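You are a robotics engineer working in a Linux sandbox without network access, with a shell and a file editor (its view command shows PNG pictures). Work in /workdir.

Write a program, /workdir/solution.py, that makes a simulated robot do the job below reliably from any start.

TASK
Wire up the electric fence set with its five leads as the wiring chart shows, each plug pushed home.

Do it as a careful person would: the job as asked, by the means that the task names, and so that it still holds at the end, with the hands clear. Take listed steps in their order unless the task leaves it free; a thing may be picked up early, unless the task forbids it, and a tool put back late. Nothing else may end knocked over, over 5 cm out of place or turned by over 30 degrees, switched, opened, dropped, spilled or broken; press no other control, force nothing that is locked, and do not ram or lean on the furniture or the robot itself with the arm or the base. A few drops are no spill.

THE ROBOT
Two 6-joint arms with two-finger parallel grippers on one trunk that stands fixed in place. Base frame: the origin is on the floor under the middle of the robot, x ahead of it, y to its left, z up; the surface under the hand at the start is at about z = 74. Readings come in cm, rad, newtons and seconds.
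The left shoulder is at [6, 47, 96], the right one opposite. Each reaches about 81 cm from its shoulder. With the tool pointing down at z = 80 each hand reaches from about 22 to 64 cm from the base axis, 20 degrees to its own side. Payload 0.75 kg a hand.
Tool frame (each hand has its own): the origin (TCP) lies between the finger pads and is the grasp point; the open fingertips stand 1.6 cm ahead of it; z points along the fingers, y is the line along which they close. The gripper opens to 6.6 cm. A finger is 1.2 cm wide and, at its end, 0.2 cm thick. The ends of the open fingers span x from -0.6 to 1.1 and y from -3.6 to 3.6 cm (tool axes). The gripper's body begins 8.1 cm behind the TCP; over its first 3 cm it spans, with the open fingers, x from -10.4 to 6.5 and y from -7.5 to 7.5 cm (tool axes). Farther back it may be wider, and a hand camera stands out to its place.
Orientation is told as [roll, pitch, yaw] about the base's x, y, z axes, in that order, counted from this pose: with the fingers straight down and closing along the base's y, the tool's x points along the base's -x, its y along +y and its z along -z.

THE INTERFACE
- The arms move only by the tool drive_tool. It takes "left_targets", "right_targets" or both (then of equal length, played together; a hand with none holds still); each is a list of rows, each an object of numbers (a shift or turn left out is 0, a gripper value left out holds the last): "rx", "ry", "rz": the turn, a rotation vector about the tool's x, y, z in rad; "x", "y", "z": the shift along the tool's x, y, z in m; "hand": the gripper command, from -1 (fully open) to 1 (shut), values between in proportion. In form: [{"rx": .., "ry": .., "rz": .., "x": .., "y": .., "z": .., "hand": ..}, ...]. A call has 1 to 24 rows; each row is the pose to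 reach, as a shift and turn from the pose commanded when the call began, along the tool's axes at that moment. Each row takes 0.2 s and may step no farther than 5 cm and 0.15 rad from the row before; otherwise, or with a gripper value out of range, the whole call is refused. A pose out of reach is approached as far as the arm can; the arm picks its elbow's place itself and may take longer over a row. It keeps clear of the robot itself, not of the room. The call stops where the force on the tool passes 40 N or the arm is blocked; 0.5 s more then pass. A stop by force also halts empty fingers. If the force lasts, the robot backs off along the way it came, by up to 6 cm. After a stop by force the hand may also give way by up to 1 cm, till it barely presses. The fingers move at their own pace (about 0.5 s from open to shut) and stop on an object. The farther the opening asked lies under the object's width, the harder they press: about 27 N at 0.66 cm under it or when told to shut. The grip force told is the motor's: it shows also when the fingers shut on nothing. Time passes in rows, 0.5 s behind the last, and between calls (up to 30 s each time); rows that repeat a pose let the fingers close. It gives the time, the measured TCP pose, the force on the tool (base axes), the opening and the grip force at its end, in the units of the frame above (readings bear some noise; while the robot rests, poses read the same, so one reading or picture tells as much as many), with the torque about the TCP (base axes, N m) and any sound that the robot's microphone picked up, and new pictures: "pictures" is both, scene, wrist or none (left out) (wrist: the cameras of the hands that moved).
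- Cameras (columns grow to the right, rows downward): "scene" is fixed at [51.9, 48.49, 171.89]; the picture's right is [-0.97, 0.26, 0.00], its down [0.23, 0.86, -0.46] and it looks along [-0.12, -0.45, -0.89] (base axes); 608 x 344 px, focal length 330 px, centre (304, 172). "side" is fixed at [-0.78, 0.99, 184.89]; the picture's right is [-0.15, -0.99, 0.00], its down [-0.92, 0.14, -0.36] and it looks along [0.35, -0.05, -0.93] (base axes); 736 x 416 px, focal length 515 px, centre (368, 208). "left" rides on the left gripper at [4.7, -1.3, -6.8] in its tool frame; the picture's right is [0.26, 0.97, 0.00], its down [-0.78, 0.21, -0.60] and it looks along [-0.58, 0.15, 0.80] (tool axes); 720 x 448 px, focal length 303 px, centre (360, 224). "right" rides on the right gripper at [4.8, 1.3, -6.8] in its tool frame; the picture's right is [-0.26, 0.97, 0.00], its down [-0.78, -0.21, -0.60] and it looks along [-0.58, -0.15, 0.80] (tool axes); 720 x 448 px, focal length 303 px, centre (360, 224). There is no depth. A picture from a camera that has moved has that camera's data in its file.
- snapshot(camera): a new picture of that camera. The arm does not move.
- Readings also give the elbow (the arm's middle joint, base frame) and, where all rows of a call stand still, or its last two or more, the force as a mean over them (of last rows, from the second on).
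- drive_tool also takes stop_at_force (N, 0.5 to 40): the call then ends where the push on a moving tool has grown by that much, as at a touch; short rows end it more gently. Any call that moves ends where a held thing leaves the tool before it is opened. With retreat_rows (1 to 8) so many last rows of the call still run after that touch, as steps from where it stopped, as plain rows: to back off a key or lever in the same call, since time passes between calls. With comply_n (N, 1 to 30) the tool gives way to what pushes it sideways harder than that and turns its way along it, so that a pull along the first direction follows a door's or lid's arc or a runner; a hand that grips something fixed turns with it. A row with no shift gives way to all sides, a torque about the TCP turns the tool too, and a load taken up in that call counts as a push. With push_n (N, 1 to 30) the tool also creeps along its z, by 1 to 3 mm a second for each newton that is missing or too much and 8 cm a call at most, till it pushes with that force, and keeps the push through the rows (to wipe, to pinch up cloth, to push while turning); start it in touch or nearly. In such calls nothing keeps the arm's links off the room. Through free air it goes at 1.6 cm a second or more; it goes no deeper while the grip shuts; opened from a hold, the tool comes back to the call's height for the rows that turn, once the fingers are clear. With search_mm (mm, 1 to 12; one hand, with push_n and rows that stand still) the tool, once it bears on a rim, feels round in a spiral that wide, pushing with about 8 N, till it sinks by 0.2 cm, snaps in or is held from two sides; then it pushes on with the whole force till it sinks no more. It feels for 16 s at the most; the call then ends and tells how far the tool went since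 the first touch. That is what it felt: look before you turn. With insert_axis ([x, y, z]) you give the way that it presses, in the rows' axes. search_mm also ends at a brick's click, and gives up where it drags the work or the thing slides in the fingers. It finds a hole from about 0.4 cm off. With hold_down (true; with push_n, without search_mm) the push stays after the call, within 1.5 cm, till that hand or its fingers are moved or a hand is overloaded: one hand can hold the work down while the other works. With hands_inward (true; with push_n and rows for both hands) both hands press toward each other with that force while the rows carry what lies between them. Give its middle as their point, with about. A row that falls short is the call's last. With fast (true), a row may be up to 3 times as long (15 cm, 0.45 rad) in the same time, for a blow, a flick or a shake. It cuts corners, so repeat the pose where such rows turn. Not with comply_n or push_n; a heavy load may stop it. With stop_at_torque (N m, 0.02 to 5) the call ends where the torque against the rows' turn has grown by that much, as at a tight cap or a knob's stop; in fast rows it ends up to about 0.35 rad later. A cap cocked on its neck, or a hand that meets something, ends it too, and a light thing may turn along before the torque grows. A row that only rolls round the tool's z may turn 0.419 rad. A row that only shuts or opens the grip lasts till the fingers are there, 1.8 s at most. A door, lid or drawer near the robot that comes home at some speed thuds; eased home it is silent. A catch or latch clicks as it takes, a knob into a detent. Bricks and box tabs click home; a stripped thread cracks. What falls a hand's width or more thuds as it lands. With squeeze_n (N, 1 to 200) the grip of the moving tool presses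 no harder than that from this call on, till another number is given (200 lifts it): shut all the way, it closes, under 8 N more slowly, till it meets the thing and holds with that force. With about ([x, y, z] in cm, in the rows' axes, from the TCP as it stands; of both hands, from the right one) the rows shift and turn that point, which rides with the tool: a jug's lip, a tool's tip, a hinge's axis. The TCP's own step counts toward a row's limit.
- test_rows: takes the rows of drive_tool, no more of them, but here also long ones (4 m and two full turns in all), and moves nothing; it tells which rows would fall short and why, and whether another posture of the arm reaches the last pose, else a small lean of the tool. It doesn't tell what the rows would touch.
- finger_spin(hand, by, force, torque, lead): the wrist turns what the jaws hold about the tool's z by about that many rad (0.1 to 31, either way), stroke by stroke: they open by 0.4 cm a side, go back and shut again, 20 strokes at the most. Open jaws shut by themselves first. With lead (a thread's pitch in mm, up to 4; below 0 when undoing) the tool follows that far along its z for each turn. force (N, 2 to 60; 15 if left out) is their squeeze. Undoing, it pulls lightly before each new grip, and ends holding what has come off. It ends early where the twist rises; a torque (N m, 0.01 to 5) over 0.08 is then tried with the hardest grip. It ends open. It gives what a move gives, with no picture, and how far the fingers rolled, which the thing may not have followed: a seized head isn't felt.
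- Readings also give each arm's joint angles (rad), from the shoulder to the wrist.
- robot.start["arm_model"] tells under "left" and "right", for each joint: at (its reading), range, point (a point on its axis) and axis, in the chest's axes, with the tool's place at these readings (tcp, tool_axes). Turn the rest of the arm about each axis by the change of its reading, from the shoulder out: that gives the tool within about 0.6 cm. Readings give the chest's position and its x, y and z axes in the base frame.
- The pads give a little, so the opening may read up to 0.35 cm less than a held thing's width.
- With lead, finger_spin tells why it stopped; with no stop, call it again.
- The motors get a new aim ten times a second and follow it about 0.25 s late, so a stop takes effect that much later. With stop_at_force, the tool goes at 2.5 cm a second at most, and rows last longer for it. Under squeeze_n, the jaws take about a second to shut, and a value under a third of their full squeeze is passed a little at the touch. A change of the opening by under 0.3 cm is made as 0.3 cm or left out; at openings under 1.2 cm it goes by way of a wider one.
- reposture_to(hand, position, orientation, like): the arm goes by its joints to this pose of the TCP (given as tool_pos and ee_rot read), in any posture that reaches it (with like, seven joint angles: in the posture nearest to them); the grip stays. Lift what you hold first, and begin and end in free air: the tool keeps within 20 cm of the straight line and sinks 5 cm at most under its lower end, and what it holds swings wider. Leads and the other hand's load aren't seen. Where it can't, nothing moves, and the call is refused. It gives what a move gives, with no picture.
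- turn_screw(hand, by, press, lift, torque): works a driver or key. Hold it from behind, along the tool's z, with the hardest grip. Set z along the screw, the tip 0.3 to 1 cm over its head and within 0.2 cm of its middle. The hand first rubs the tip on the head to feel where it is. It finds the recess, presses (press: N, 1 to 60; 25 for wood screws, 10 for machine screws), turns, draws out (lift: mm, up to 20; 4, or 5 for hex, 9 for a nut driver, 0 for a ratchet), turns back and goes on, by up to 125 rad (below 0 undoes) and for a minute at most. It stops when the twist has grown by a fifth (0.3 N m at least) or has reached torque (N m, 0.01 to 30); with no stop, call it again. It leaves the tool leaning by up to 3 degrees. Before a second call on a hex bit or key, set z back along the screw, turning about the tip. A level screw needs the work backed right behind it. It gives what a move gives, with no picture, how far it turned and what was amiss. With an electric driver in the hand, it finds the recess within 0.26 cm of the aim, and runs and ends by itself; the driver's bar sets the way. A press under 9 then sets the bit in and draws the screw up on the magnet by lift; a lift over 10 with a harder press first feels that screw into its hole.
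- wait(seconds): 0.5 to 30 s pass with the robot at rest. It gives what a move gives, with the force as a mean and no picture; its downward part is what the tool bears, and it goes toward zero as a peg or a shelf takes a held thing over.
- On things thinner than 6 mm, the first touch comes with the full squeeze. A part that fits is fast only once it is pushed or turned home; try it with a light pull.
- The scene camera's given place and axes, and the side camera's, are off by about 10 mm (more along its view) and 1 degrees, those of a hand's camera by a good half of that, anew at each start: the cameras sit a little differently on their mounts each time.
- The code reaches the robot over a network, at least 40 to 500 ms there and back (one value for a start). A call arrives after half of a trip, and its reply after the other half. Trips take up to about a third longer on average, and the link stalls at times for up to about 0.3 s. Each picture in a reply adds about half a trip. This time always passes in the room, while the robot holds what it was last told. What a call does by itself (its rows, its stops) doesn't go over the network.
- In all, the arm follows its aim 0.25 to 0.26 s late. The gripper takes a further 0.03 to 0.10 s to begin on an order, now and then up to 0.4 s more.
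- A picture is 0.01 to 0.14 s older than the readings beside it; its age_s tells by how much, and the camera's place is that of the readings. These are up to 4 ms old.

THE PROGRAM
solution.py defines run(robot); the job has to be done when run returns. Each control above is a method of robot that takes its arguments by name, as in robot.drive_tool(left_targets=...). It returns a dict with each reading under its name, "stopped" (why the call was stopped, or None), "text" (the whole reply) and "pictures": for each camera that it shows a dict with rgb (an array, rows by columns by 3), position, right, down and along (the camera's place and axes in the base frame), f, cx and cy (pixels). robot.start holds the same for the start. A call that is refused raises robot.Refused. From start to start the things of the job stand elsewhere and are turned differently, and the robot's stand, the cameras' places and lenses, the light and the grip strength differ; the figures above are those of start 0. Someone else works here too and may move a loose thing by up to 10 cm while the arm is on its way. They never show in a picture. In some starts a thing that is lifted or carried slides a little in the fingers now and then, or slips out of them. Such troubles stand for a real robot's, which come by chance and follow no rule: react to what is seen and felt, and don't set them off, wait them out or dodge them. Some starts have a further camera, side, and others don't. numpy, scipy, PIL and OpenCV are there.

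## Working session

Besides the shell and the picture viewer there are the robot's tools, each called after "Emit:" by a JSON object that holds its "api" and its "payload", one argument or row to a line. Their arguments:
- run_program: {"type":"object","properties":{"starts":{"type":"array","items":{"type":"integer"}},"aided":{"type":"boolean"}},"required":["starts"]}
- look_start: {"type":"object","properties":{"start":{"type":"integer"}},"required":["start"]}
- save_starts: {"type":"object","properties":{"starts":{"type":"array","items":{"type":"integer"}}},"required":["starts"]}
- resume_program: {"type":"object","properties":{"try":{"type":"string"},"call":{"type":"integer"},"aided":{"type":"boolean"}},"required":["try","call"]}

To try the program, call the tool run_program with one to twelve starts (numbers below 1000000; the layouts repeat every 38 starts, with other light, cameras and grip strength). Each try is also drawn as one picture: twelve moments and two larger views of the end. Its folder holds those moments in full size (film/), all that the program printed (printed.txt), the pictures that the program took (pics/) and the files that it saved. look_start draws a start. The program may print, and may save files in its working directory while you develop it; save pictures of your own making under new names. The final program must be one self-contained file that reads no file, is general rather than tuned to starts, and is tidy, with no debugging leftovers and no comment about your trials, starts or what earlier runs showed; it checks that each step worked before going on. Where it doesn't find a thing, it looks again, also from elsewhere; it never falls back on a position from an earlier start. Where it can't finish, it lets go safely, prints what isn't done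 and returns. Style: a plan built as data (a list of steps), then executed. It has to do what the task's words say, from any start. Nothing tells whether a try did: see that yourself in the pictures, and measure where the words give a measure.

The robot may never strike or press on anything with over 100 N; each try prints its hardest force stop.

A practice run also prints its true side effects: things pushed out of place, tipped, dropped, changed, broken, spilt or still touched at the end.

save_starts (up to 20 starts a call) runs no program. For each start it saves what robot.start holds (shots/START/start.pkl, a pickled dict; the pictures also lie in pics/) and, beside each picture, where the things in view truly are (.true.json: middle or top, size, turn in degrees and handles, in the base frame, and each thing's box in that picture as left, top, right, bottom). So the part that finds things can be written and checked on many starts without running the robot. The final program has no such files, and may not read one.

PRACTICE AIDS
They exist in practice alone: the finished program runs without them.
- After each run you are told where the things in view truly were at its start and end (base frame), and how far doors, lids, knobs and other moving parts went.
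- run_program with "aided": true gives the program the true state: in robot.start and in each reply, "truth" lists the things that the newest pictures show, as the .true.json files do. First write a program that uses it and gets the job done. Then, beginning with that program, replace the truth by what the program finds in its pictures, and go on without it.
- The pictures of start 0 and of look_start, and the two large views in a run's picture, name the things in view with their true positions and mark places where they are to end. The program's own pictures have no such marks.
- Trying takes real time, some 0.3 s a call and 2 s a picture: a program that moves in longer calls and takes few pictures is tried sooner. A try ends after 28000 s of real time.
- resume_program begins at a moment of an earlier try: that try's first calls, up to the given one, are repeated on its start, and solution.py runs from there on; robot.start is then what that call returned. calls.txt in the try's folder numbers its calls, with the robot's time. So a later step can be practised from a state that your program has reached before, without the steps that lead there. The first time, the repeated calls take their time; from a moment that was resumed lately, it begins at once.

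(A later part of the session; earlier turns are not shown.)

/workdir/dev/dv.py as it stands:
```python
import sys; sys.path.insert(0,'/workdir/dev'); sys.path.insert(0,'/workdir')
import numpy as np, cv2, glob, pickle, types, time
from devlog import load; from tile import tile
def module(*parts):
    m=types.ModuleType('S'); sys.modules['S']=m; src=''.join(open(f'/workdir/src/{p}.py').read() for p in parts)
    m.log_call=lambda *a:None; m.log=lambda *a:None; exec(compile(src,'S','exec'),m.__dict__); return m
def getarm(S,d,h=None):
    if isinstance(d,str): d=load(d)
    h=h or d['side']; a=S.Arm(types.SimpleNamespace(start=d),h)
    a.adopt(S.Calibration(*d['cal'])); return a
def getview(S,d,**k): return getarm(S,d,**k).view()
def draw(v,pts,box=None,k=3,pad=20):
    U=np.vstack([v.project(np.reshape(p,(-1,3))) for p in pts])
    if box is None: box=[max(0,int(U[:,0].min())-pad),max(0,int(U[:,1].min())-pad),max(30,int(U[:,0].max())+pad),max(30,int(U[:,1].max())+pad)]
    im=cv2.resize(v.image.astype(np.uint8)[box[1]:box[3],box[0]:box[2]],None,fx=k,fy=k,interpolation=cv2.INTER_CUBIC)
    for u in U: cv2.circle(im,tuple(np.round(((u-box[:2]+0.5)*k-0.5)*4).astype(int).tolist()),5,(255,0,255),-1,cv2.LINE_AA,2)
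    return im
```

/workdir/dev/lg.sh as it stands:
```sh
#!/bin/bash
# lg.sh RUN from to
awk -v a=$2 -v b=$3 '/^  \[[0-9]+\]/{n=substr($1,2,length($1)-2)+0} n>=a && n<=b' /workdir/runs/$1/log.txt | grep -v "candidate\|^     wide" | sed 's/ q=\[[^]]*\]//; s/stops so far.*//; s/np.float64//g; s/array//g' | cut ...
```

```bash
cd /workdir; grep -A1 "^   gap " runs/050_start13/log.txt | grep yel | cut -c1-200; dev/lg.sh 050_start11 100 292 170 | grep -v "^     push\|   miss" | cut -c1-190
```

```text
   truth [('yel', [55.0, 22.5, 80.5], -77.0, 1)]
   truth [('yel', [55.0, 1.2, 80.5], 20.0, 1)]
  [100] t=195 r n=2 p=[ 49.85 -45.09  78.58] e=[-0.14 -0.12 -0.66] F=[ 3  0 -4] w=1.3   
  [101] t=196 r n=5 p=[ 51.39 -47.17  76.48] e=[0.07 0.21 0.71] F=[-4 -1  3] w=1.3   
  [102] t=197 r n=2 p=[ 51.35 -47.42  75.91] e=[0.68 0.13 1.26] F=[2 1 3] w=1.33   
  [103] t=198 r n=1 p=[ 51.21 -47.42  75.53] e=[ 0.49 -0.07  0.79] F=[-1 -3  5] w=1.33   
  [104] t=199 r n=1 p=[ 51.47 -47.33  75.51] e=[ 0.21 -0.15  0.84] F=[-6 -1  7] w=1.33   
  [105] t=200 r n=1 p=[ 51.52 -47.28  75.53] e=[0.77 0.03 1.19] F=[3 0 9] w=1.33   
  [106] t=201 r n=1 p=[ 51.52 -47.28  75.52] e=[0.73 0.06 1.17] F=[ 4 -1 11] w=1.33   
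   sunk, miss [ 0.4  -0.19 -0.32] up 0.50 Fz 10.8
  [107] t=202 r n=1 p=[ 51.52 -47.27  75.49] e=[ 0.    0.01 -0.03] F=[ 2 -2  6] w=1.33   
  [108] t=202 r n=1 p=[ 51.52 -47.27  75.51] e=[ 0.    0.01 -0.02] F=[ 2 -2  6] w=1.33 PIC  
   held [ 1.73 -0.    1.46] back 1.56 depth 0.95 angle 71.3 skew 0.1 tip [4.56 0.   2.42] 0.50
  [109] t=204 r n=3 p=[ 51.47 -47.2   75.51] e=[-0.05  0.08 -0.01] F=[ 0 -1  8] w=1.94   
  [110] t=205 r n=1 p=[ 51.35 -47.2   75.51] e=[-0.78  0.16 -1.3 ] F=[ 0  1 -2] w=1.94   
  [111] t=206 r n=1 p=[ 51.44 -47.16  75.53] e=[-0.02  0.22  0.88] F=[-9  0 12] w=1.86   
   sunk, miss [ 0.03 -0.   -0.38] up 0.31 Fz 11.5
  [112] t=207 r n=1 p=[ 51.44 -47.17  75.52] e=[-0.   -0.01 -0.01] F=[-4  0  9] w=1.88   
  [113] t=208 r n=2 p=[ 51.6  -47.19  75.57] e=[-0.24 -0.01 -0.59] F=[ 2  1 -2] w=1.91   
  [114] t=210 r n=4 p=[ 51.61 -47.21  75.56] e=[ 0.   -0.02 -0.02] F=[1 1 0] w=1.33   
  [115] t=211 r n=1 p=[ 51.61 -47.21  75.56] e=[ 0.   -0.02 -0.02] F=[0 1 0] w=1.33 PIC  
   held [1.64 0.07 2.21] back 2.06 depth 0.70 angle 42.5 skew 0.8 tip [3.66 0.11 4.41] 0.31
  [116] t=212 r n=3 p=[ 51.59 -47.21  75.55] e=[-0.02 -0.02 -0.03] F=[-2 -1  0] w=1.94   
  [117] t=213 r n=2 p=[ 51.96 -47.88  75.77] e=[-0.63 -0.1  -1.11] F=[ 0  1 -3] w=1.94   
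  [118] t=214 r n=1 p=[ 52.09 -47.74  75.68] e=[ 0.14 -0.08  0.77] F=[-5 -2  4] w=1.94   
  [119] t=215 r n=1 p=[ 52.02 -47.7   75.53] e=[0.64 0.12 1.04] F=[2 1 5] w=1.94   
  [120] t=216 r n=1 p=[ 52.02 -47.69  75.53] e=[0.68 0.14 1.19] F=[0 2 8] w=1.94   
  [121] t=217 r n=1 p=[ 52.03 -47.69  75.52] e=[0.68 0.16 1.17] F=[-3  2 11] w=1.94   
   sunk, miss [ 0.16 -0.14 -0.22] up 0.27 Fz 10.7
  [122] t=217 r n=1 p=[ 52.03 -47.69  75.5 ] e=[-0.   -0.   -0.02] F=[-3  0  8] w=1.94   
  [123] t=218 r n=2 p=[ 52.04 -47.68  75.5 ] e=[-0.28  0.02 -0.47] F=[-1  1  1] w=1.94   
  [124] t=220 r n=4 p=[ 52.07 -47.69  75.52] e=[ 0.03 -0.01  0.02] F=[-1  0  0] w=1.33   
  [125] t=221 r n=1 p=[ 52.08 -47.72  75.53] e=[ 0.04 -0.04  0.03] F=[0 0 0] w=1.33 PIC  
   held [1.88 0.03 2.53] back 2.29 depth 0.91 angle 45.1 skew -0.3 tip [3.99 0.01 4.64] 0.27
  [126] t=223 r n=3 p=[ 52.1  -47.71  75.54] e=[ 0.06 -0.03  0.04] F=[-1  0  0] w=1.94   
  [127] t=224 r n=2 p=[ 52.71 -48.56  75.91] e=[-0.06  0.05 -0.09] F=[-3 -1  0] w=1.94   
  [128] t=226 r n=1 p=[ 52.53 -48.52  75.52] e=[ 0.51 -0.02  0.81] F=[2 0 6] w=1.94   
  [129] t=226 r n=1 p=[ 52.56 -48.5   75.51] e=[ 0.01 -0.17  0.86] F=[-7 -2  7] w=1.88   
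  [130] t=227 r n=1 p=[ 52.7  -48.43  75.52] e=[ 0.14 -0.11  0.88] F=[-8 -3 11] w=2.0   
   sunk, miss [ 0.19 -0.16 -0.2 ] up 0.28 Fz 11.2
  [131] t=228 r n=1 p=[ 52.79 -48.41  75.52] e=[0.09 0.02 0.  ] F=[2 0 1] w=1.94   
  [132] t=230 r n=4 p=[ 52.77 -48.44  75.51] e=[ 0.07 -0.02 -0.01] F=[0 0 1] w=0.61   
  [133] t=232 r n=4 p=[ 52.77 -48.44  75.5 ] e=[ 0.07 -0.02 -0.02] F=[ 1 -1  1] w=0.61   
  [134] t=233 r n=4 p=[ 52.59 -48.38  78.47] e=[-0.1   0.07 -1.18] F=[ 6  2 -4] w=0.61   
  [135] t=234 r n=1 p=[ 52.57 -48.39  78.5 ] e=[ 0.05  0.01 -0.62] F=[ 5  2 -5] w=0.61 PIC  
   held [ 2.25 -0.    2.78] back 2.44 depth 1.38 angle 55.1 skew -0.2 tip [ 4.7  -0.02  4.49] 0.31
spot [ 49.45 -48.39  74.69] [ 0.17 -0.98  0.  ] cost 2.9
  [136] t=236 r n=4 p=[ 48.68 -43.78  78.62] e=[ 0.19 -0.24  0.8 ] F=[-5 -3  2] w=0.61   
  [137] t=237 r n=2 p=[ 48.64 -43.73  78.61] e=[ 0.08 -0.04  0.6 ] F=[-5 -2  2] w=0.61   
  [138] t=239 r n=5 p=[ 48.95 -46.1   76.39] e=[0.46 0.32 0.87] F=[1 0 3] w=0.61   
  [139] t=240 r n=2 p=[ 49.18 -46.07  75.6 ] e=[0.1  0.15 0.62] F=[-4 -1  3] w=0.61   
  [140] t=240 r n=1 p=[ 49.17 -46.13  75.48] e=[0.63 0.25 0.98] F=[3 2 4] w=0.61   
  [141] t=241 r n=1 p=[ 49.16 -46.15  75.47] e=[0.64 0.15 1.1 ] F=[2 2 8] w=0.61   
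  [142] t=242 r n=1 p=[ 49.17 -46.16  75.47] e=[0.65 0.03 1.1 ] F=[-1  0  9] w=0.61   
  [143] t=243 r n=1 p=[ 49.18 -46.17  75.47] e=[0.65 0.02 1.1 ] F=[-2  1 13] w=0.61   
   sunk, miss [ 0.35 -0.12 -0.29] up 0.45 Fz 13.2
  [144] t=244 r n=1 p=[ 49.18 -46.15  75.44] e=[-0.    0.02 -0.03] F=[3 2 8] w=0.61   
  [145] t=245 r n=2 p=[ 49.2  -46.16  75.45] e=[-0.25  0.03 -0.42] F=[-1  0  2] w=0.61   
  [146] t=246 r n=1 p=[ 49.2  -46.16  75.45] e=[0. 0. 0.] F=[0 0 1] w=0.61 PIC  
   held [2.37 0.01 2.67] back 2.58 depth 1.19 angle 55.2 skew 1.2 tip [4.82 0.08 4.37] 0.25
  [147] t=248 r n=3 p=[ 49.2  -46.16  75.46] e=[ 0.01 -0.    0.01] F=[0 0 0] w=1.91   
  [148] t=249 r n=3 p=[ 49.38 -47.28  75.5 ] e=[-0.37 -0.   -0.97] F=[ 4  1 -4] w=1.91   
  [149] t=250 r n=1 p=[ 49.52 -47.35  75.48] e=[0.1  0.08 0.82] F=[-6  0  6] w=1.88   
  [150] t=250 r n=1 p=[ 49.52 -47.4   75.48] e=[0.65 0.16 1.11] F=[3 3 9] w=1.91   
  [151] t=251 r n=1 p=[ 49.54 -47.41  75.49] e=[ 0.66 -0.01  1.12] F=[ 1 -2 10] w=1.94   
   sunk, miss [ 0.3  -0.11 -0.19] up 0.33 Fz 10.5
  [152] t=252 r n=1 p=[ 49.53 -47.4   75.46] e=[-0.    0.01 -0.03] F=[1 0 4] w=1.91   
  [153] t=255 r n=4 p=[ 49.43 -47.38  75.49] e=[-0.11  0.03 -0.  ] F=[1 0 4] w=0.64   
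  [154] t=255 r n=1 p=[ 49.43 -47.38  75.49] e=[-0.11  0.03 -0.  ] F=[2 1 4] w=0.64 PIC  
   held [ 1.77 -0.07  2.32] back 3.41 depth -0.74 angle 26.5 skew -0.0 tip [ 3.11 -0.07  4.99] 0.24
  [155] t=257 r n=3 p=[ 49.47 -47.35  75.5 ] e=[-0.07  0.06  0.01] F=[2 1 2] w=1.91   
  [156] t=258 r n=3 p=[ 49.4  -48.45  75.47] e=[-0.46  0.47 -0.95] F=[ 4  3 -2] w=1.94   
  [157] t=259 r n=1 p=[ 49.61 -48.88  75.47] e=[ 0.03 -0.12  0.84] F=[-12   2  14] w=1.83   
   sunk, miss [ 0.19  0.13 -0.19] up 0.27 Fz 14.1
  [158] t=260 r n=1 p=[ 49.6  -48.89  75.48] e=[-0.01 -0.    0.  ] F=[-5  1  5] w=1.91   
  [159] t=262 r n=4 p=[ 49.78 -48.92  75.46] e=[ 0.17 -0.03 -0.01] F=[2 2 5] w=0.55   
  [160] t=263 r n=1 p=[ 49.78 -48.92  75.46] e=[ 0.17 -0.03 -0.01] F=[1 2 5] w=0.55 PIC  
   held [ 2.01 -0.05  2.3 ] back 3.72 depth -0.98 angle 28.2 skew 0.1 tip [ 3.42 -0.05  4.94] 0.27
  [161] t=265 r n=3 p=[ 49.72 -48.95  75.47] e=[ 0.12 -0.06 -0.  ] F=[-4  1  3] w=1.83   
  [162] t=266 r n=3 p=[ 49.88 -50.2   75.47] e=[-0.24  0.32 -0.93] F=[ 6  2 -4] w=1.86   
  [163] t=267 r n=1 p=[ 50.09 -50.59  75.5 ] e=[ 0.15 -0.16  0.87] F=[-11   2  12] w=1.77   
   sunk, miss [ 0.35 -0.07 -0.14] up 0.33 Fz 11.8
  [164] t=268 r n=1 p=[ 50.16 -50.58  75.48] e=[ 0.07  0.01 -0.02] F=[-1  0  0] w=1.8   
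  [165] t=270 r n=4 p=[ 50.41 -50.49  75.51] e=[0.33 0.1  0.01] F=[2 1 1] w=0.58   
  [166] t=272 r n=4 p=[ 50.41 -50.5   75.5 ] e=[0.32 0.1  0.  ] F=[0 1 4] w=0.49   
  [167] t=273 r n=4 p=[ 50.31 -50.45  78.43] e=[-0.01  0.02 -1.2 ] F=[ 5  0 -5] w=0.49   
  [168] t=274 r n=1 p=[ 50.28 -50.46  78.44] e=[ 0.04 -0.12 -0.62] F=[ 6  1 -5] w=0.52 PIC  
   held [ 1.74 -0.04  2.31] back 2.77 depth -0.03 angle 32.4 skew 1.6 tip [3.34 0.05 4.83] 0.20
  [169] t=275 r n=1 p=[ 50.31 -50.47  78.49] e=[ 0.03 -0.01  0.05] F=[ 1  0 -1] w=0.52   
  [170] t=277 r n=3 p=[ 50.29 -50.57  78.5 ] e=[ 0.01 -0.11  0.06] F=[ 0  1 -1] w=2.81   
  [171] t=278 r n=4 p=[ 49.99 -48.85  82.94] e=[-0.36 -0.35 -0.87] F=[ 0  0 -4] w=2.81   
Could not plug in the green lead's second end: the green plug does not sit well in the fingers.
  [172] t=282 r n=16 p=[ 44.19 -39.79 104.2 ] e=[-0.    0.03 -0.77] F=[ 0  0 -3] w=1.3 PIC  
found green [(([ 51.18, -53.88,  74.66]), ([-0.19, -0.98,  0.04]), (0.87))] expected [([ 53.01, -52.7 ,  74.61])]
   truth [('gre', [60.0, -30.7, 80.5], -104.0, 0), ('gre', [50.0, -55.3, 74.7], 168.0, 90)]
plug in green TESTE TERRA right [ 51.18 -53.88  74.66]
  [173] t=286 r n=11 p=[ 43.98 -45.27  83.54] e=[0.23 0.25 0.58] F=[1 2 2] w=1.3 PIC  
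   size up [ 52.23 -54.59  74.78] [-0.15 -0.99 -0.05] -> [-0.15 -0.99 -0.05] planes 0.79
   sized [ 52.36 -54.69  74.69] [-0.15 -0.99 -0.04] 0.54
   truth [('gre', [60.0, -30.7, 80.5], -104.0, 0), ('gre', [50.0, -55.3, 74.7], 168.0, 90)]
grasp [80. 10.] cost 4.3
  [174] t=291 r n=17 p=[ 51.91 -53.29  80.86] e=[0.13 0.42 0.69] F=[-6  0  1] w=2.81 PIC  
   refind [ 51.72 -53.93  74.69] [-0.22 -0.97 -0.03] moved [-0.64  0.75  0.  ] 0.86 1
  [175] t=293 r n=4 p=[ 51.21 -53.36  77.58] e=[ 0.47 -0.15  0.93] F=[0 0 2] w=2.81 PIC  
   refind [ 51.74 -54.01  74.69] [-0.22 -0.97 -0.01] moved [ 0.02 -0.08  0.  ] 1.00 1
  [176] t=295 r n=3 p=[ 51.67 -53.57  76.56] e=[ 0.03 -0.25  0.87] F=[-5 -1  2] w=2.81   
  [177] t=296 r n=1 p=[ 51.61 -53.42  76.16] e=[ 0.57 -0.08  0.83] F=[0 0 1] w=2.81   
  [178] t=296 r n=1 p=[ 51.85 -53.44  76.05] e=[ 0.16 -0.03  0.73] F=[-6  0  2] w=2.81   
  [179] t=297 r n=1 p=[ 51.73 -53.42  75.89] e=[ 0.58 -0.03  1.07] F=[2 0 9] w=2.78   
  [180] t=298 r n=1 p=[ 51.74 -53.43  75.89] e=[0.66 0.01 1.15] F=[ 2  1 10] w=2.81   
   sunk, miss [-0.01 -0.08 -0.13] up 0.13 Fz 10.3
  [181] t=299 r n=1 p=[ 51.74 -53.42  75.87] e=[ 0.    0.01 -0.02] F=[2 0 7] w=2.81   
  [182] t=301 r n=4 p=[ 51.71 -53.39  75.86] e=[-0.03  0.04 -0.03] F=[5 0 2] w=1.25   
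  [183] t=302 r n=4 p=[ 51.49 -53.29  79.  ] e=[-0.74  0.11 -1.4 ] F=[ 1 -1 -4] w=1.25   
  [184] t=303 r n=1 p=[ 51.48 -53.3   79.04] e=[-0.56 -0.03 -1.  ] F=[ 1  0 -4] w=1.25 PIC  
   held [ 1.64 -0.01  1.58] back 1.40 depth 1.39 angle 82.3 skew 0.1 tip [ 4.6  -0.01  1.98] 0.51
spot [ 49.45 -50.3   74.69] [ 0.17 -0.98  0.  ] cost 3.0
  [185] t=306 r n=7 p=[ 48.62 -45.86  78.53] e=[ 0.63 -0.15  0.94] F=[1 0 1] w=1.25   
  [186] t=307 r n=2 p=[ 48.61 -45.87  78.53] e=[0.6  0.14 0.82] F=[0 0 1] w=1.3   
  [187] t=308 r n=5 p=[ 48.93 -47.9   76.34] e=[0.46 0.4  0.82] F=[1 1 3] w=1.3   
  [188] t=309 r n=2 p=[ 49.27 -48.13  75.81] e=[0.2  0.01 0.83] F=[-5 -2  7] w=1.33   
  [189] t=310 r n=1 p=[ 49.32 -48.16  75.77] e=[ 0.74 -0.06  1.06] F=[1 0 6] w=1.33   
  [190] t=311 r n=1 p=[ 49.29 -48.18  75.71] e=[ 0.69 -0.06  1.04] F=[ 3 -2  6] w=1.33   
  [191] t=312 r n=1 p=[ 49.23 -48.2   75.58] e=[ 0.64 -0.07  0.97] F=[ 4 -2  8] w=1.33   
  [192] t=313 r n=1 p=[ 49.2  -48.19  75.52] e=[ 0.65 -0.05  1.04] F=[ 3 -3 10] w=1.33   
   sunk, miss [ 0.46 -0.12 -0.26] up 0.50 Fz 9.8
  [193] t=314 r n=1 p=[ 49.19 -48.17  75.49] e=[-0.01  0.02 -0.03] F=[ 3 -3  7] w=1.33   
  [194] t=314 r n=1 p=[ 49.18 -48.16  75.49] e=[-0.02  0.03 -0.03] F=[ 2 -2  6] w=1.33 PIC  
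   held [1.6  0.01 1.88] back 1.59 depth 1.06 angle 58.5 skew -0.8 tip [ 4.15 -0.03  3.45] 0.49
  [195] t=316 r n=4 p=[ 49.17 -48.14  75.49] e=[-0.03  0.05 -0.03] F=[ 2 -1  5] w=1.25   
  [196] t=318 r n=4 p=[ 48.63 -47.89  78.26] e=[-0.45  0.3  -1.35] F=[ 5  0 -4] w=1.25   
  [197] t=318 r n=1 p=[ 48.61 -47.89  78.27] e=[ 0.05 -0.11 -0.6 ] F=[ 6  1 -4] w=1.25 PIC  
   held [ 1.59 -0.02  1.94] back 1.56 depth 1.14 angle 59.1 skew -0.4 tip [ 4.15 -0.04  3.47] 0.60
  [198] t=324 r n=24 p=[ 54.56 -47.31  88.11] e=[ 0.07 -0.06 -0.53] F=[ 5 -1 -4] w=1.25   
  [199] t=325 r n=2 p=[ 54.64 -46.24  86.81] e=[ 0.43 -0.33  1.12] F=[ 0 -1  3] w=1.25   
  [200] t=326 r n=1 p=[ 54.61 -46.22  86.75] e=[ 0.4  -0.19  1.01] F=[1 0 3] w=1.25 PIC  
   held [ 1.79 -0.02  2.07] back 1.70 depth 1.35 angle 64.7 skew -0.0 tip [ 4.49 -0.02  3.35] 0.78
   ring [ 60.54 -47.08  80.27] moved [-0.42  0.06  0.05] 0.00
  [201] t=328 r n=3 p=[ 52.48 -46.38  86.77] e=[0.56 0.   1.06] F=[1 1 4] w=1.25   
  [202] t=329 r n=1 p=[ 52.41 -46.35  86.72] e=[0.31 0.12 0.79] F=[2 1 2] w=1.25 PIC  
   held [ 1.79 -0.02  2.06] back 1.70 depth 1.33 angle 64.5 skew -0.0 tip [ 4.49 -0.02  3.35] 0.77
   ring [ 60.84 -46.95  80.16] moved [-0.11  0.19 -0.06] 0.02
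  [203] t=331 r n=6 p=[ 55.56 -50.61  86.75] e=[-0.1   0.38  0.58] F=[-5  1  2] w=1.25   
  [204] t=332 r n=1 p=[ 55.59 -50.63  86.75] e=[-0.02  0.16  0.74] F=[-4  2  2] w=1.25 PIC  
   held [ 1.79 -0.02  2.06] back 1.70 depth 1.34 angle 64.7 skew -0.0 tip [ 4.49 -0.02  3.34] 0.80
   ring [ 60.21 -46.23  80.53] moved [-0.75  0.92  0.31] 0.06
  [205] t=334 r n=5 p=[ 55.74 -45.75  87.42] e=[ 0.05 -0.08 -0.68] F=[ 5 -1 -5] w=1.25   
  [206] t=335 r n=1 p=[ 55.73 -45.74  87.4 ] e=[ 0.12 -0.08 -0.6 ] F=[ 5 -1 -5] w=1.25 PIC  
   held [ 1.79 -0.02  2.06] back 1.70 depth 1.33 angle 64.5 skew 0.0 tip [ 4.49 -0.01  3.35] 0.79
   ring [ 61.05 -46.3   80.  ] moved [ 0.09  0.85 -0.22] 0.14
  [207] t=336 r n=2 p=[ 57.18 -46.45  86.56] e=[-0.08  0.11  0.78] F=[-4  1  2] w=1.25   
  [208] t=337 r n=1 p=[ 57.23 -46.5   86.55] e=[-0.06  0.05  0.61] F=[-4  1  2] w=1.25 PIC  
   held [ 1.79 -0.02  2.06] back 1.70 depth 1.33 angle 64.6 skew -0.0 tip [ 4.49 -0.02  3.34] 0.79
   ring [ 61.   -47.46  80.15] moved [ 0.04 -0.31 -0.07] 0.01
  [209] t=339 r n=2 p=[ 55.73 -46.51  86.35] e=[ 0.1   0.06 -0.79] F=[ 5 -1 -4] w=1.25   
  [210] t=340 r n=1 p=[ 55.69 -46.52  86.35] e=[ 0.02  0.13 -0.74] F=[ 5  0 -4] w=1.25 PIC  
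   held [ 1.79 -0.02  2.06] back 1.70 depth 1.33 angle 64.6 skew 0.0 tip [ 4.49 -0.02  3.34] 0.79
   ring [ 60.92 -47.38  80.  ] moved [-0.03 -0.23 -0.22] 0.00
  [211] t=341 r n=4 p=[ 57.84 -49.45  86.38] e=[0.07 0.14 0.74] F=[-5  1  2] w=1.25   
  [212] t=342 r n=1 p=[ 57.86 -49.48  86.37] e=[-0.02  0.16  0.76] F=[-5  2  2] w=1.25 PIC  
   held [ 1.79 -0.02  2.05] back 1.71 depth 1.32 angle 64.8 skew 0.0 tip [ 4.5  -0.01  3.32] 0.72
   ring [ 60.9  -47.11  80.17] moved [-0.05  0.04 -0.05] 0.10
  [213] t=344 r n=1 p=[ 57.88 -49.44  86.37] e=[0.02 0.04 0.  ] F=[ 0 -1  0] w=1.25   
  [214] t=345 r n=4 p=[ 57.81 -49.35  89.76] e=[-0.39  0.11 -1.27] F=[ 0  0 -4] w=1.25   
spot [ 52.45 -49.35  74.69] [ 0.5  -0.87  0.  ] cost 4.5
  [215] t=351 r n=24 p=[ 49.95 -45.18  82.27] e=[0.43 0.16 1.14] F=[1 0 2] w=1.25   
  [216] t=352 r n=2 p=[ 50.11 -45.1   78.68] e=[ 0.01 -0.1   0.88] F=[-4 -1  2] w=1.25   
  [217] t=353 r n=2 p=[ 50.2  -45.07  78.54] e=[ 0.03 -0.15  0.48] F=[-4 -2  2] w=1.33   
  [218] t=354 r n=5 p=[ 51.33 -47.41  76.39] e=[0.01 0.02 0.62] F=[-4 -1  2] w=1.33   
  [219] t=355 r n=2 p=[ 51.35 -47.27  75.65] e=[ 0.05 -0.11  0.68] F=[-4 -1  3] w=1.33   
  [220] t=356 r n=1 p=[ 51.39 -47.27  75.6 ] e=[ 0.05 -0.13  0.81] F=[-5 -1  7] w=1.33   
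  [221] t=357 r n=1 p=[ 51.39 -47.31  75.62] e=[0.67 0.05 1.18] F=[ 3 -1  7] w=1.33   
  [222] t=358 r n=1 p=[ 51.41 -47.31  75.55] e=[0.68 0.02 1.1 ] F=[3 0 7] w=1.33   
  [223] t=359 r n=1 p=[ 51.42 -47.32  75.53] e=[0.69 0.01 1.16] F=[-2 -1 14] w=1.33   
   sunk, miss [ 0.36 -0.12 -0.37] up 0.51 Fz 13.8
  [224] t=360 r n=1 p=[ 51.42 -47.31  75.52] e=[ 0.    0.01 -0.01] F=[-2 -1  6] w=1.33   
  [225] t=361 r n=3 p=[ 51.42 -47.25  75.51] e=[ 0.    0.06 -0.02] F=[1 1 4] w=2.81   
  [226] t=362 r n=4 p=[ 50.02 -45.6   78.88] e=[-0.33 -0.06 -1.57] F=[ 5  1 -5] w=2.81   
Could not plug in the green lead's second end: the socket does not show.
  [227] t=367 r n=19 p=[ 44.14 -39.78 104.34] e=[-0.05  0.04 -0.64] F=[ 0  0 -3] w=1.33 PIC  
found green [(([ 49.21, -51.48,  74.33]), ([-0.34, -0.94,  0.05]), (0.99))] expected [([ 51.18, -53.88,  74.66])]
   truth [('gre', [60.0, -30.7, 80.5], -104.0, 0), ('gre', [47.8, -52.7, 74.7], 159.0, 90)]
plug in green TESTE TERRA right [ 49.21 -51.48  74.33]
  [228] t=371 r n=11 p=[ 42.2  -42.91  83.19] e=[0.43 0.04 0.5 ] F=[1 1 3] w=1.33 PIC  
   size up [ 49.96 -51.82  74.83] [-0.4  -0.92  0.02] -> [-0.32 -0.95 -0.02] planes 0.76
   sized [ 50.13 -51.96  74.69] [-0.33 -0.94 -0.03] 0.54
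   truth [('gre', [60.0, -30.7, 80.5], -104.0, 0), ('gre', [47.8, -52.7, 74.7], 159.0, 90)]
grasp [80.  0.] cost 3.7
  [229] t=376 r n=16 p=[ 50.46 -50.9   80.75] e=[0.07 0.2  0.64] F=[-6  1  1] w=2.81 PIC  
   refind [ 49.62 -51.32  74.69] [-0.37 -0.93 -0.03] moved [-0.51  0.64  0.  ] 1.00 1
  [230] t=378 r n=4 p=[ 49.64 -50.79  77.55] e=[ 0.42 -0.    0.93] F=[ 0 -1  3] w=2.81 PIC  
   refind [ 49.6  -51.39  74.69] [-0.37 -0.93 -0.02] moved [-0.02 -0.07  0.  ] 1.02 1
  [231] t=380 r n=3 p=[ 50.   -50.83  76.37] e=[ 0.17 -0.02  0.78] F=[-5  0  2] w=2.81   
  [232] t=380 r n=1 p=[ 49.75 -50.92  76.08] e=[0.48 0.09 0.87] F=[1 1 2] w=2.81   
  [233] t=381 r n=1 p=[ 49.96 -50.97  75.88] e=[0.17 0.11 0.65] F=[-6  0  2] w=2.81   
  [234] t=382 r n=1 p=[ 49.74 -50.95  75.68] e=[ 0.48 -0.13  0.97] F=[1 0 2] w=2.81   
   sunk, miss [ 0.08  0.03 -0.03] up 0.04 Fz 2.3
  [235] t=383 r n=1 p=[ 49.71 -50.93  75.65] e=[-0.02  0.01 -0.03] F=[-1  0 -1] w=2.81   
  [236] t=385 r n=4 p=[ 49.72 -50.93  75.65] e=[-0.01  0.01 -0.03] F=[4 0 0] w=1.25   
  [237] t=386 r n=4 p=[ 49.82 -50.87  78.96] e=[-0.42  0.09 -1.18] F=[ 0  0 -5] w=1.25   
  [238] t=387 r n=1 p=[ 49.85 -50.87  79.  ] e=[-0.5   0.01 -0.96] F=[ 0  0 -4] w=1.25 PIC  
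   held [ 1.54 -0.    1.2 ] back 1.30 depth 1.08 angle 84.3 skew 0.2 tip [4.52 0.01 1.5 ] 0.61
spot [ 49.45 -50.87  74.69] [ 0.17 -0.98  0.  ] cost 2.7
  [239] t=389 r n=7 p=[ 48.49 -46.31  78.62] e=[ 0.5  -0.04  1.03] F=[0 0 3] w=1.25   
  [240] t=390 r n=2 p=[ 48.33 -46.34  78.52] e=[0.46 0.12 0.73] F=[-2 -1  2] w=1.33   
  [241] t=392 r n=5 p=[ 49.14 -48.67  76.46] e=[0.06 0.03 0.67] F=[-5 -1  2] w=1.33   
  [242] t=393 r n=2 p=[ 49.26 -48.72  75.8 ] e=[ 0.19 -0.01  0.81] F=[-4 -2  6] w=1.33   
  [243] t=394 r n=1 p=[ 49.23 -48.7   75.68] e=[ 0.67 -0.03  0.99] F=[ 3 -1  5] w=1.33   
  [244] t=395 r n=1 p=[ 49.21 -48.71  75.64] e=[ 0.66 -0.05  1.06] F=[ 2 -1  6] w=1.33   
  [245] t=396 r n=1 p=[ 49.17 -48.71  75.58] e=[ 0.63 -0.03  1.04] F=[ 4 -2  7] w=1.33   
  [246] t=396 r n=1 p=[ 49.13 -48.72  75.49] e=[ 0.62 -0.05  1.02] F=[ 0 -3 13] w=1.33   
   sunk, miss [ 0.41 -0.06 -0.28] up 0.47 Fz 13.4
  [247] t=397 r n=1 p=[ 49.13 -48.71  75.46] e=[ 0.    0.01 -0.03] F=[ 0 -3  8] w=1.33   
  [248] t=398 r n=2 p=[ 49.12 -48.54  75.49] e=[-0.32  0.21 -0.46] F=[-3 -1  1] w=1.33   
  [249] t=399 r n=1 p=[ 49.13 -48.53  75.49] e=[ 0.01  0.01 -0.  ] F=[-2 -1  1] w=1.33 PIC  
   held [ 1.48 -0.01  1.53] back 1.27 depth 1.20 angle 75.1 skew -1.0 tip [ 4.37 -0.06  2.3 ] 0.45
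  [250] t=401 r n=3 p=[ 49.14 -48.49  75.51] e=[0.03 0.05 0.01] F=[-2 -1  1] w=1.77   
  [251] t=402 r n=1 p=[ 49.04 -48.23  75.52] e=[-0.65 -0.14 -1.21] F=[-1  0 -4] w=1.77   
  [252] t=403 r n=1 p=[ 49.21 -48.31  75.49] e=[0.12 0.1  0.81] F=[-6 -1  5] w=1.77   
  [253] t=404 r n=1 p=[ 49.26 -48.31  75.51] e=[0.7  0.26 1.13] F=[ 0  5 10] w=1.77   
   sunk, miss [ 0.17 -0.15 -0.25] up 0.30 Fz 9.9
  [254] t=405 r n=1 p=[ 49.26 -48.31  75.5 ] e=[-0.    0.01 -0.01] F=[-1  1  3] w=1.77   
  [255] t=406 r n=4 p=[ 49.25 -48.33  75.49] e=[-0.01 -0.01 -0.02] F=[1 1 3] w=1.33   
  [256] t=407 r n=1 p=[ 49.25 -48.33  75.5 ] e=[-0.01 -0.01 -0.01] F=[1 1 2] w=1.33 PIC  
   held [2.   0.01 2.59] back 2.23 depth 1.22 angle 51.9 skew -0.3 tip [ 4.36 -0.01  4.43] 0.46
  [257] t=409 r n=3 p=[ 49.23 -48.32  75.5 ] e=[-0.03 -0.01 -0.01] F=[-1  0  2] w=1.91   
  [258] t=410 r n=2 p=[ 49.28 -49.22  75.5 ] e=[-0.53 -0.03 -1.12] F=[ 3  0 -3] w=1.94   
  [259] t=410 r n=1 p=[ 49.44 -49.22  75.49] e=[0.1  0.08 0.83] F=[-8 -1  8] w=1.88   
  [260] t=411 r n=1 p=[ 49.47 -49.22  75.48] e=[ 0.04 -0.18  0.83] F=[-10  -3   9] w=1.83   
  [261] t=412 r n=1 p=[ 49.48 -49.22  75.48] e=[ 0.08 -0.17  0.87] F=[-9 -1 12] w=1.83   
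   sunk, miss [ 0.26 -0.09 -0.15] up 0.28 Fz 11.6
  [262] t=413 r n=1 p=[ 49.46 -49.22  75.46] e=[-0.02  0.   -0.02] F=[0 2 9] w=1.86   
  [263] t=414 r n=2 p=[ 49.56 -49.24  75.51] e=[-0.27  0.04 -0.56] F=[0 0 1] w=1.91   
  [264] t=416 r n=4 p=[ 49.69 -49.2   75.57] e=[0.12 0.04 0.06] F=[ 1 -1  0] w=1.33   
  [265] t=417 r n=1 p=[ 49.69 -49.2   75.57] e=[0.12 0.04 0.06] F=[ 0 -1  0] w=1.33 PIC  
   held [2.1  0.03 2.97] back 2.16 depth 1.86 angle 59.2 skew 0.1 tip [4.67 0.03 4.5 ] 0.45
  [266] t=419 r n=3 p=[ 49.71 -49.17  75.55] e=[0.15 0.07 0.04] F=[2 0 0] w=1.94   
  [267] t=420 r n=2 p=[ 49.76 -49.79  75.66] e=[-0.22  0.15 -0.81] F=[ 4  2 -4] w=1.94   
  [268] t=420 r n=1 p=[ 49.94 -49.89  75.69] e=[0.12 0.08 0.88] F=[-5  0  4] w=1.94   
  [269] t=421 r n=1 p=[ 49.85 -49.93  75.5 ] e=[0.57 0.17 0.93] F=[3 1 3] w=1.94   
  [270] t=422 r n=1 p=[ 49.99 -49.93  75.48] e=[0.13 0.04 0.83] F=[-9 -1 11] w=1.86   
   sunk, miss [ 0.17 -0.14 -0.16] up 0.23 Fz 10.7
  [271] t=423 r n=1 p=[ 49.99 -49.92  75.46] e=[ 0.    0.   -0.02] F=[-4  1  7] w=1.86   
  [272] t=425 r n=4 p=[ 50.12 -49.9   75.5 ] e=[0.14 0.03 0.02] F=[-2 -2  3] w=1.36   
  [273] t=426 r n=4 p=[ 50.12 -49.87  75.5 ] e=[0.14 0.05 0.02] F=[-2  0  3] w=1.28   
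  [274] t=428 r n=4 p=[ 49.98 -49.75  78.47] e=[-0.06  0.08 -1.15] F=[ 5  2 -5] w=1.28   
  [275] t=428 r n=1 p=[ 49.96 -49.75  78.48] e=[ 0.05 -0.04 -0.62] F=[ 6  1 -4] w=1.28 PIC  
   held [ 1.5  -0.01  2.37] back 1.48 depth 1.58 angle 57.6 skew 0.2 tip [4.02 0.   3.97] 0.27
  [276] t=434 r n=23 p=[ 54.3  -47.35  88.36] e=[ 0.16 -0.02 -0.45] F=[ 6 -2 -4] w=1.25   
  [277] t=435 r n=2 p=[ 54.19 -46.08  86.88] e=[ 0.31 -0.17  1.01] F=[1 0 2] w=1.25   
  [278] t=436 r n=1 p=[ 54.18 -46.08  86.84] e=[ 0.42 -0.2   1.03] F=[1 0 3] w=1.25 PIC  
   held [2.39 0.02 2.92] back 2.63 depth 1.39 angle 54.6 skew 1.0 tip [4.83 0.08 4.65] 0.71
  [279] t=437 r n=1 p=[ 54.13 -46.01  86.72] e=[-0.06  0.07 -0.12] F=[-1  0 -2] w=1.25   
  [280] t=438 r n=4 p=[ 54.36 -45.99  90.38] e=[-0.09 -0.01 -0.95] F=[ 0  0 -4] w=1.25   
spot [ 52.45 -45.99  74.69] [ 0.5  -0.87  0.  ] cost 4.4
  [281] t=444 r n=24 p=[ 49.89 -41.93  78.46] e=[0.46 0.09 0.92] F=[1 0 2] w=1.25   
  [282] t=445 r n=2 p=[ 49.85 -41.97  78.43] e=[0.57 0.17 0.86] F=[2 1 2] w=1.33   
  [283] t=447 r n=5 p=[ 51.44 -43.9   76.5 ] e=[0.11 0.19 0.73] F=[-5 -1  2] w=1.33   
  [284] t=448 r n=2 p=[ 51.22 -44.15  75.55] e=[0.51 0.16 0.9 ] F=[1 1 4] w=1.33   
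  [285] t=449 r n=1 p=[ 51.37 -44.08  75.52] e=[ 0.11 -0.18  0.83] F=[-5 -3  5] w=1.33   
  [286] t=449 r n=1 p=[ 51.53 -44.01  75.49] e=[ 0.2  -0.14  0.83] F=[-8 -2  9] w=1.33   
  [287] t=450 r n=1 p=[ 51.54 -44.    75.49] e=[0.74 0.04 1.17] F=[ 2  1 11] w=1.33   
   sunk, miss [ 0.41 -0.21 -0.28] up 0.47 Fz 11.4
  [288] t=451 r n=1 p=[ 51.55 -44.    75.48] e=[ 0.01  0.01 -0.01] F=[ 1 -1  5] w=1.33   
  [289] t=452 r n=3 p=[ 51.55 -43.83  75.5 ] e=[0.   0.17 0.  ] F=[2 1 3] w=2.81   
  [290] t=454 r n=4 p=[ 50.09 -42.19  79.2 ] e=[-0.36 -0.06 -1.23] F=[ 5  2 -4] w=2.81   
Could not plug in the green lead's second end: the plug has shifted in the fingers.
  [291] t=459 r n=20 p=[ 33.98 -50.05 104.31] e=[ 0.04 -0.03 -0.45] F=[ 2  0 -3] w=2.81   
  [292] t=462 l n=13 p=[ 43.36  11.89 102.46] e=[ 0.54  0.17 -0.23] F=[-6  7 -3] w=1.25 PIC  
found yellow [(([50.73, 27.65, 74.59]), ([-0.03,  1.  ,  0.03]), (0.69)), (([52.7 , -5.9 , 74.54]), ([ 0.08, -1.  ,  0.02]), (0.6))] expected [([50.68, 27.71, 74.48]), ([
   truth [('yel', [49.4, 28.3, 74.7], -177.0, 90), ('yel', [51.4, -7.1, 74.7], -177.0, 90)]
plug in yellow PAINEL SOL left [50.73 27.65 74.59]
```

```bash
cd /workdir/dev; cat show.py; python show.py 050_start11 108 115 125 200 202 204 256 265 275
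```

```text
from dv import *
# show.py RUN N...  (whole pictures)
run=sys.argv[1]; ims=[]
for n in sys.argv[2:]:
    d=load(f'../runs/{run}/d/{int(n):04d}.pkl'); ims.append(d['pictures'][d['side']]['rgb'])
tile(ims,2,labels=sys.argv[2:],scale=1 if len(ims)<=4 else 0.85)
```

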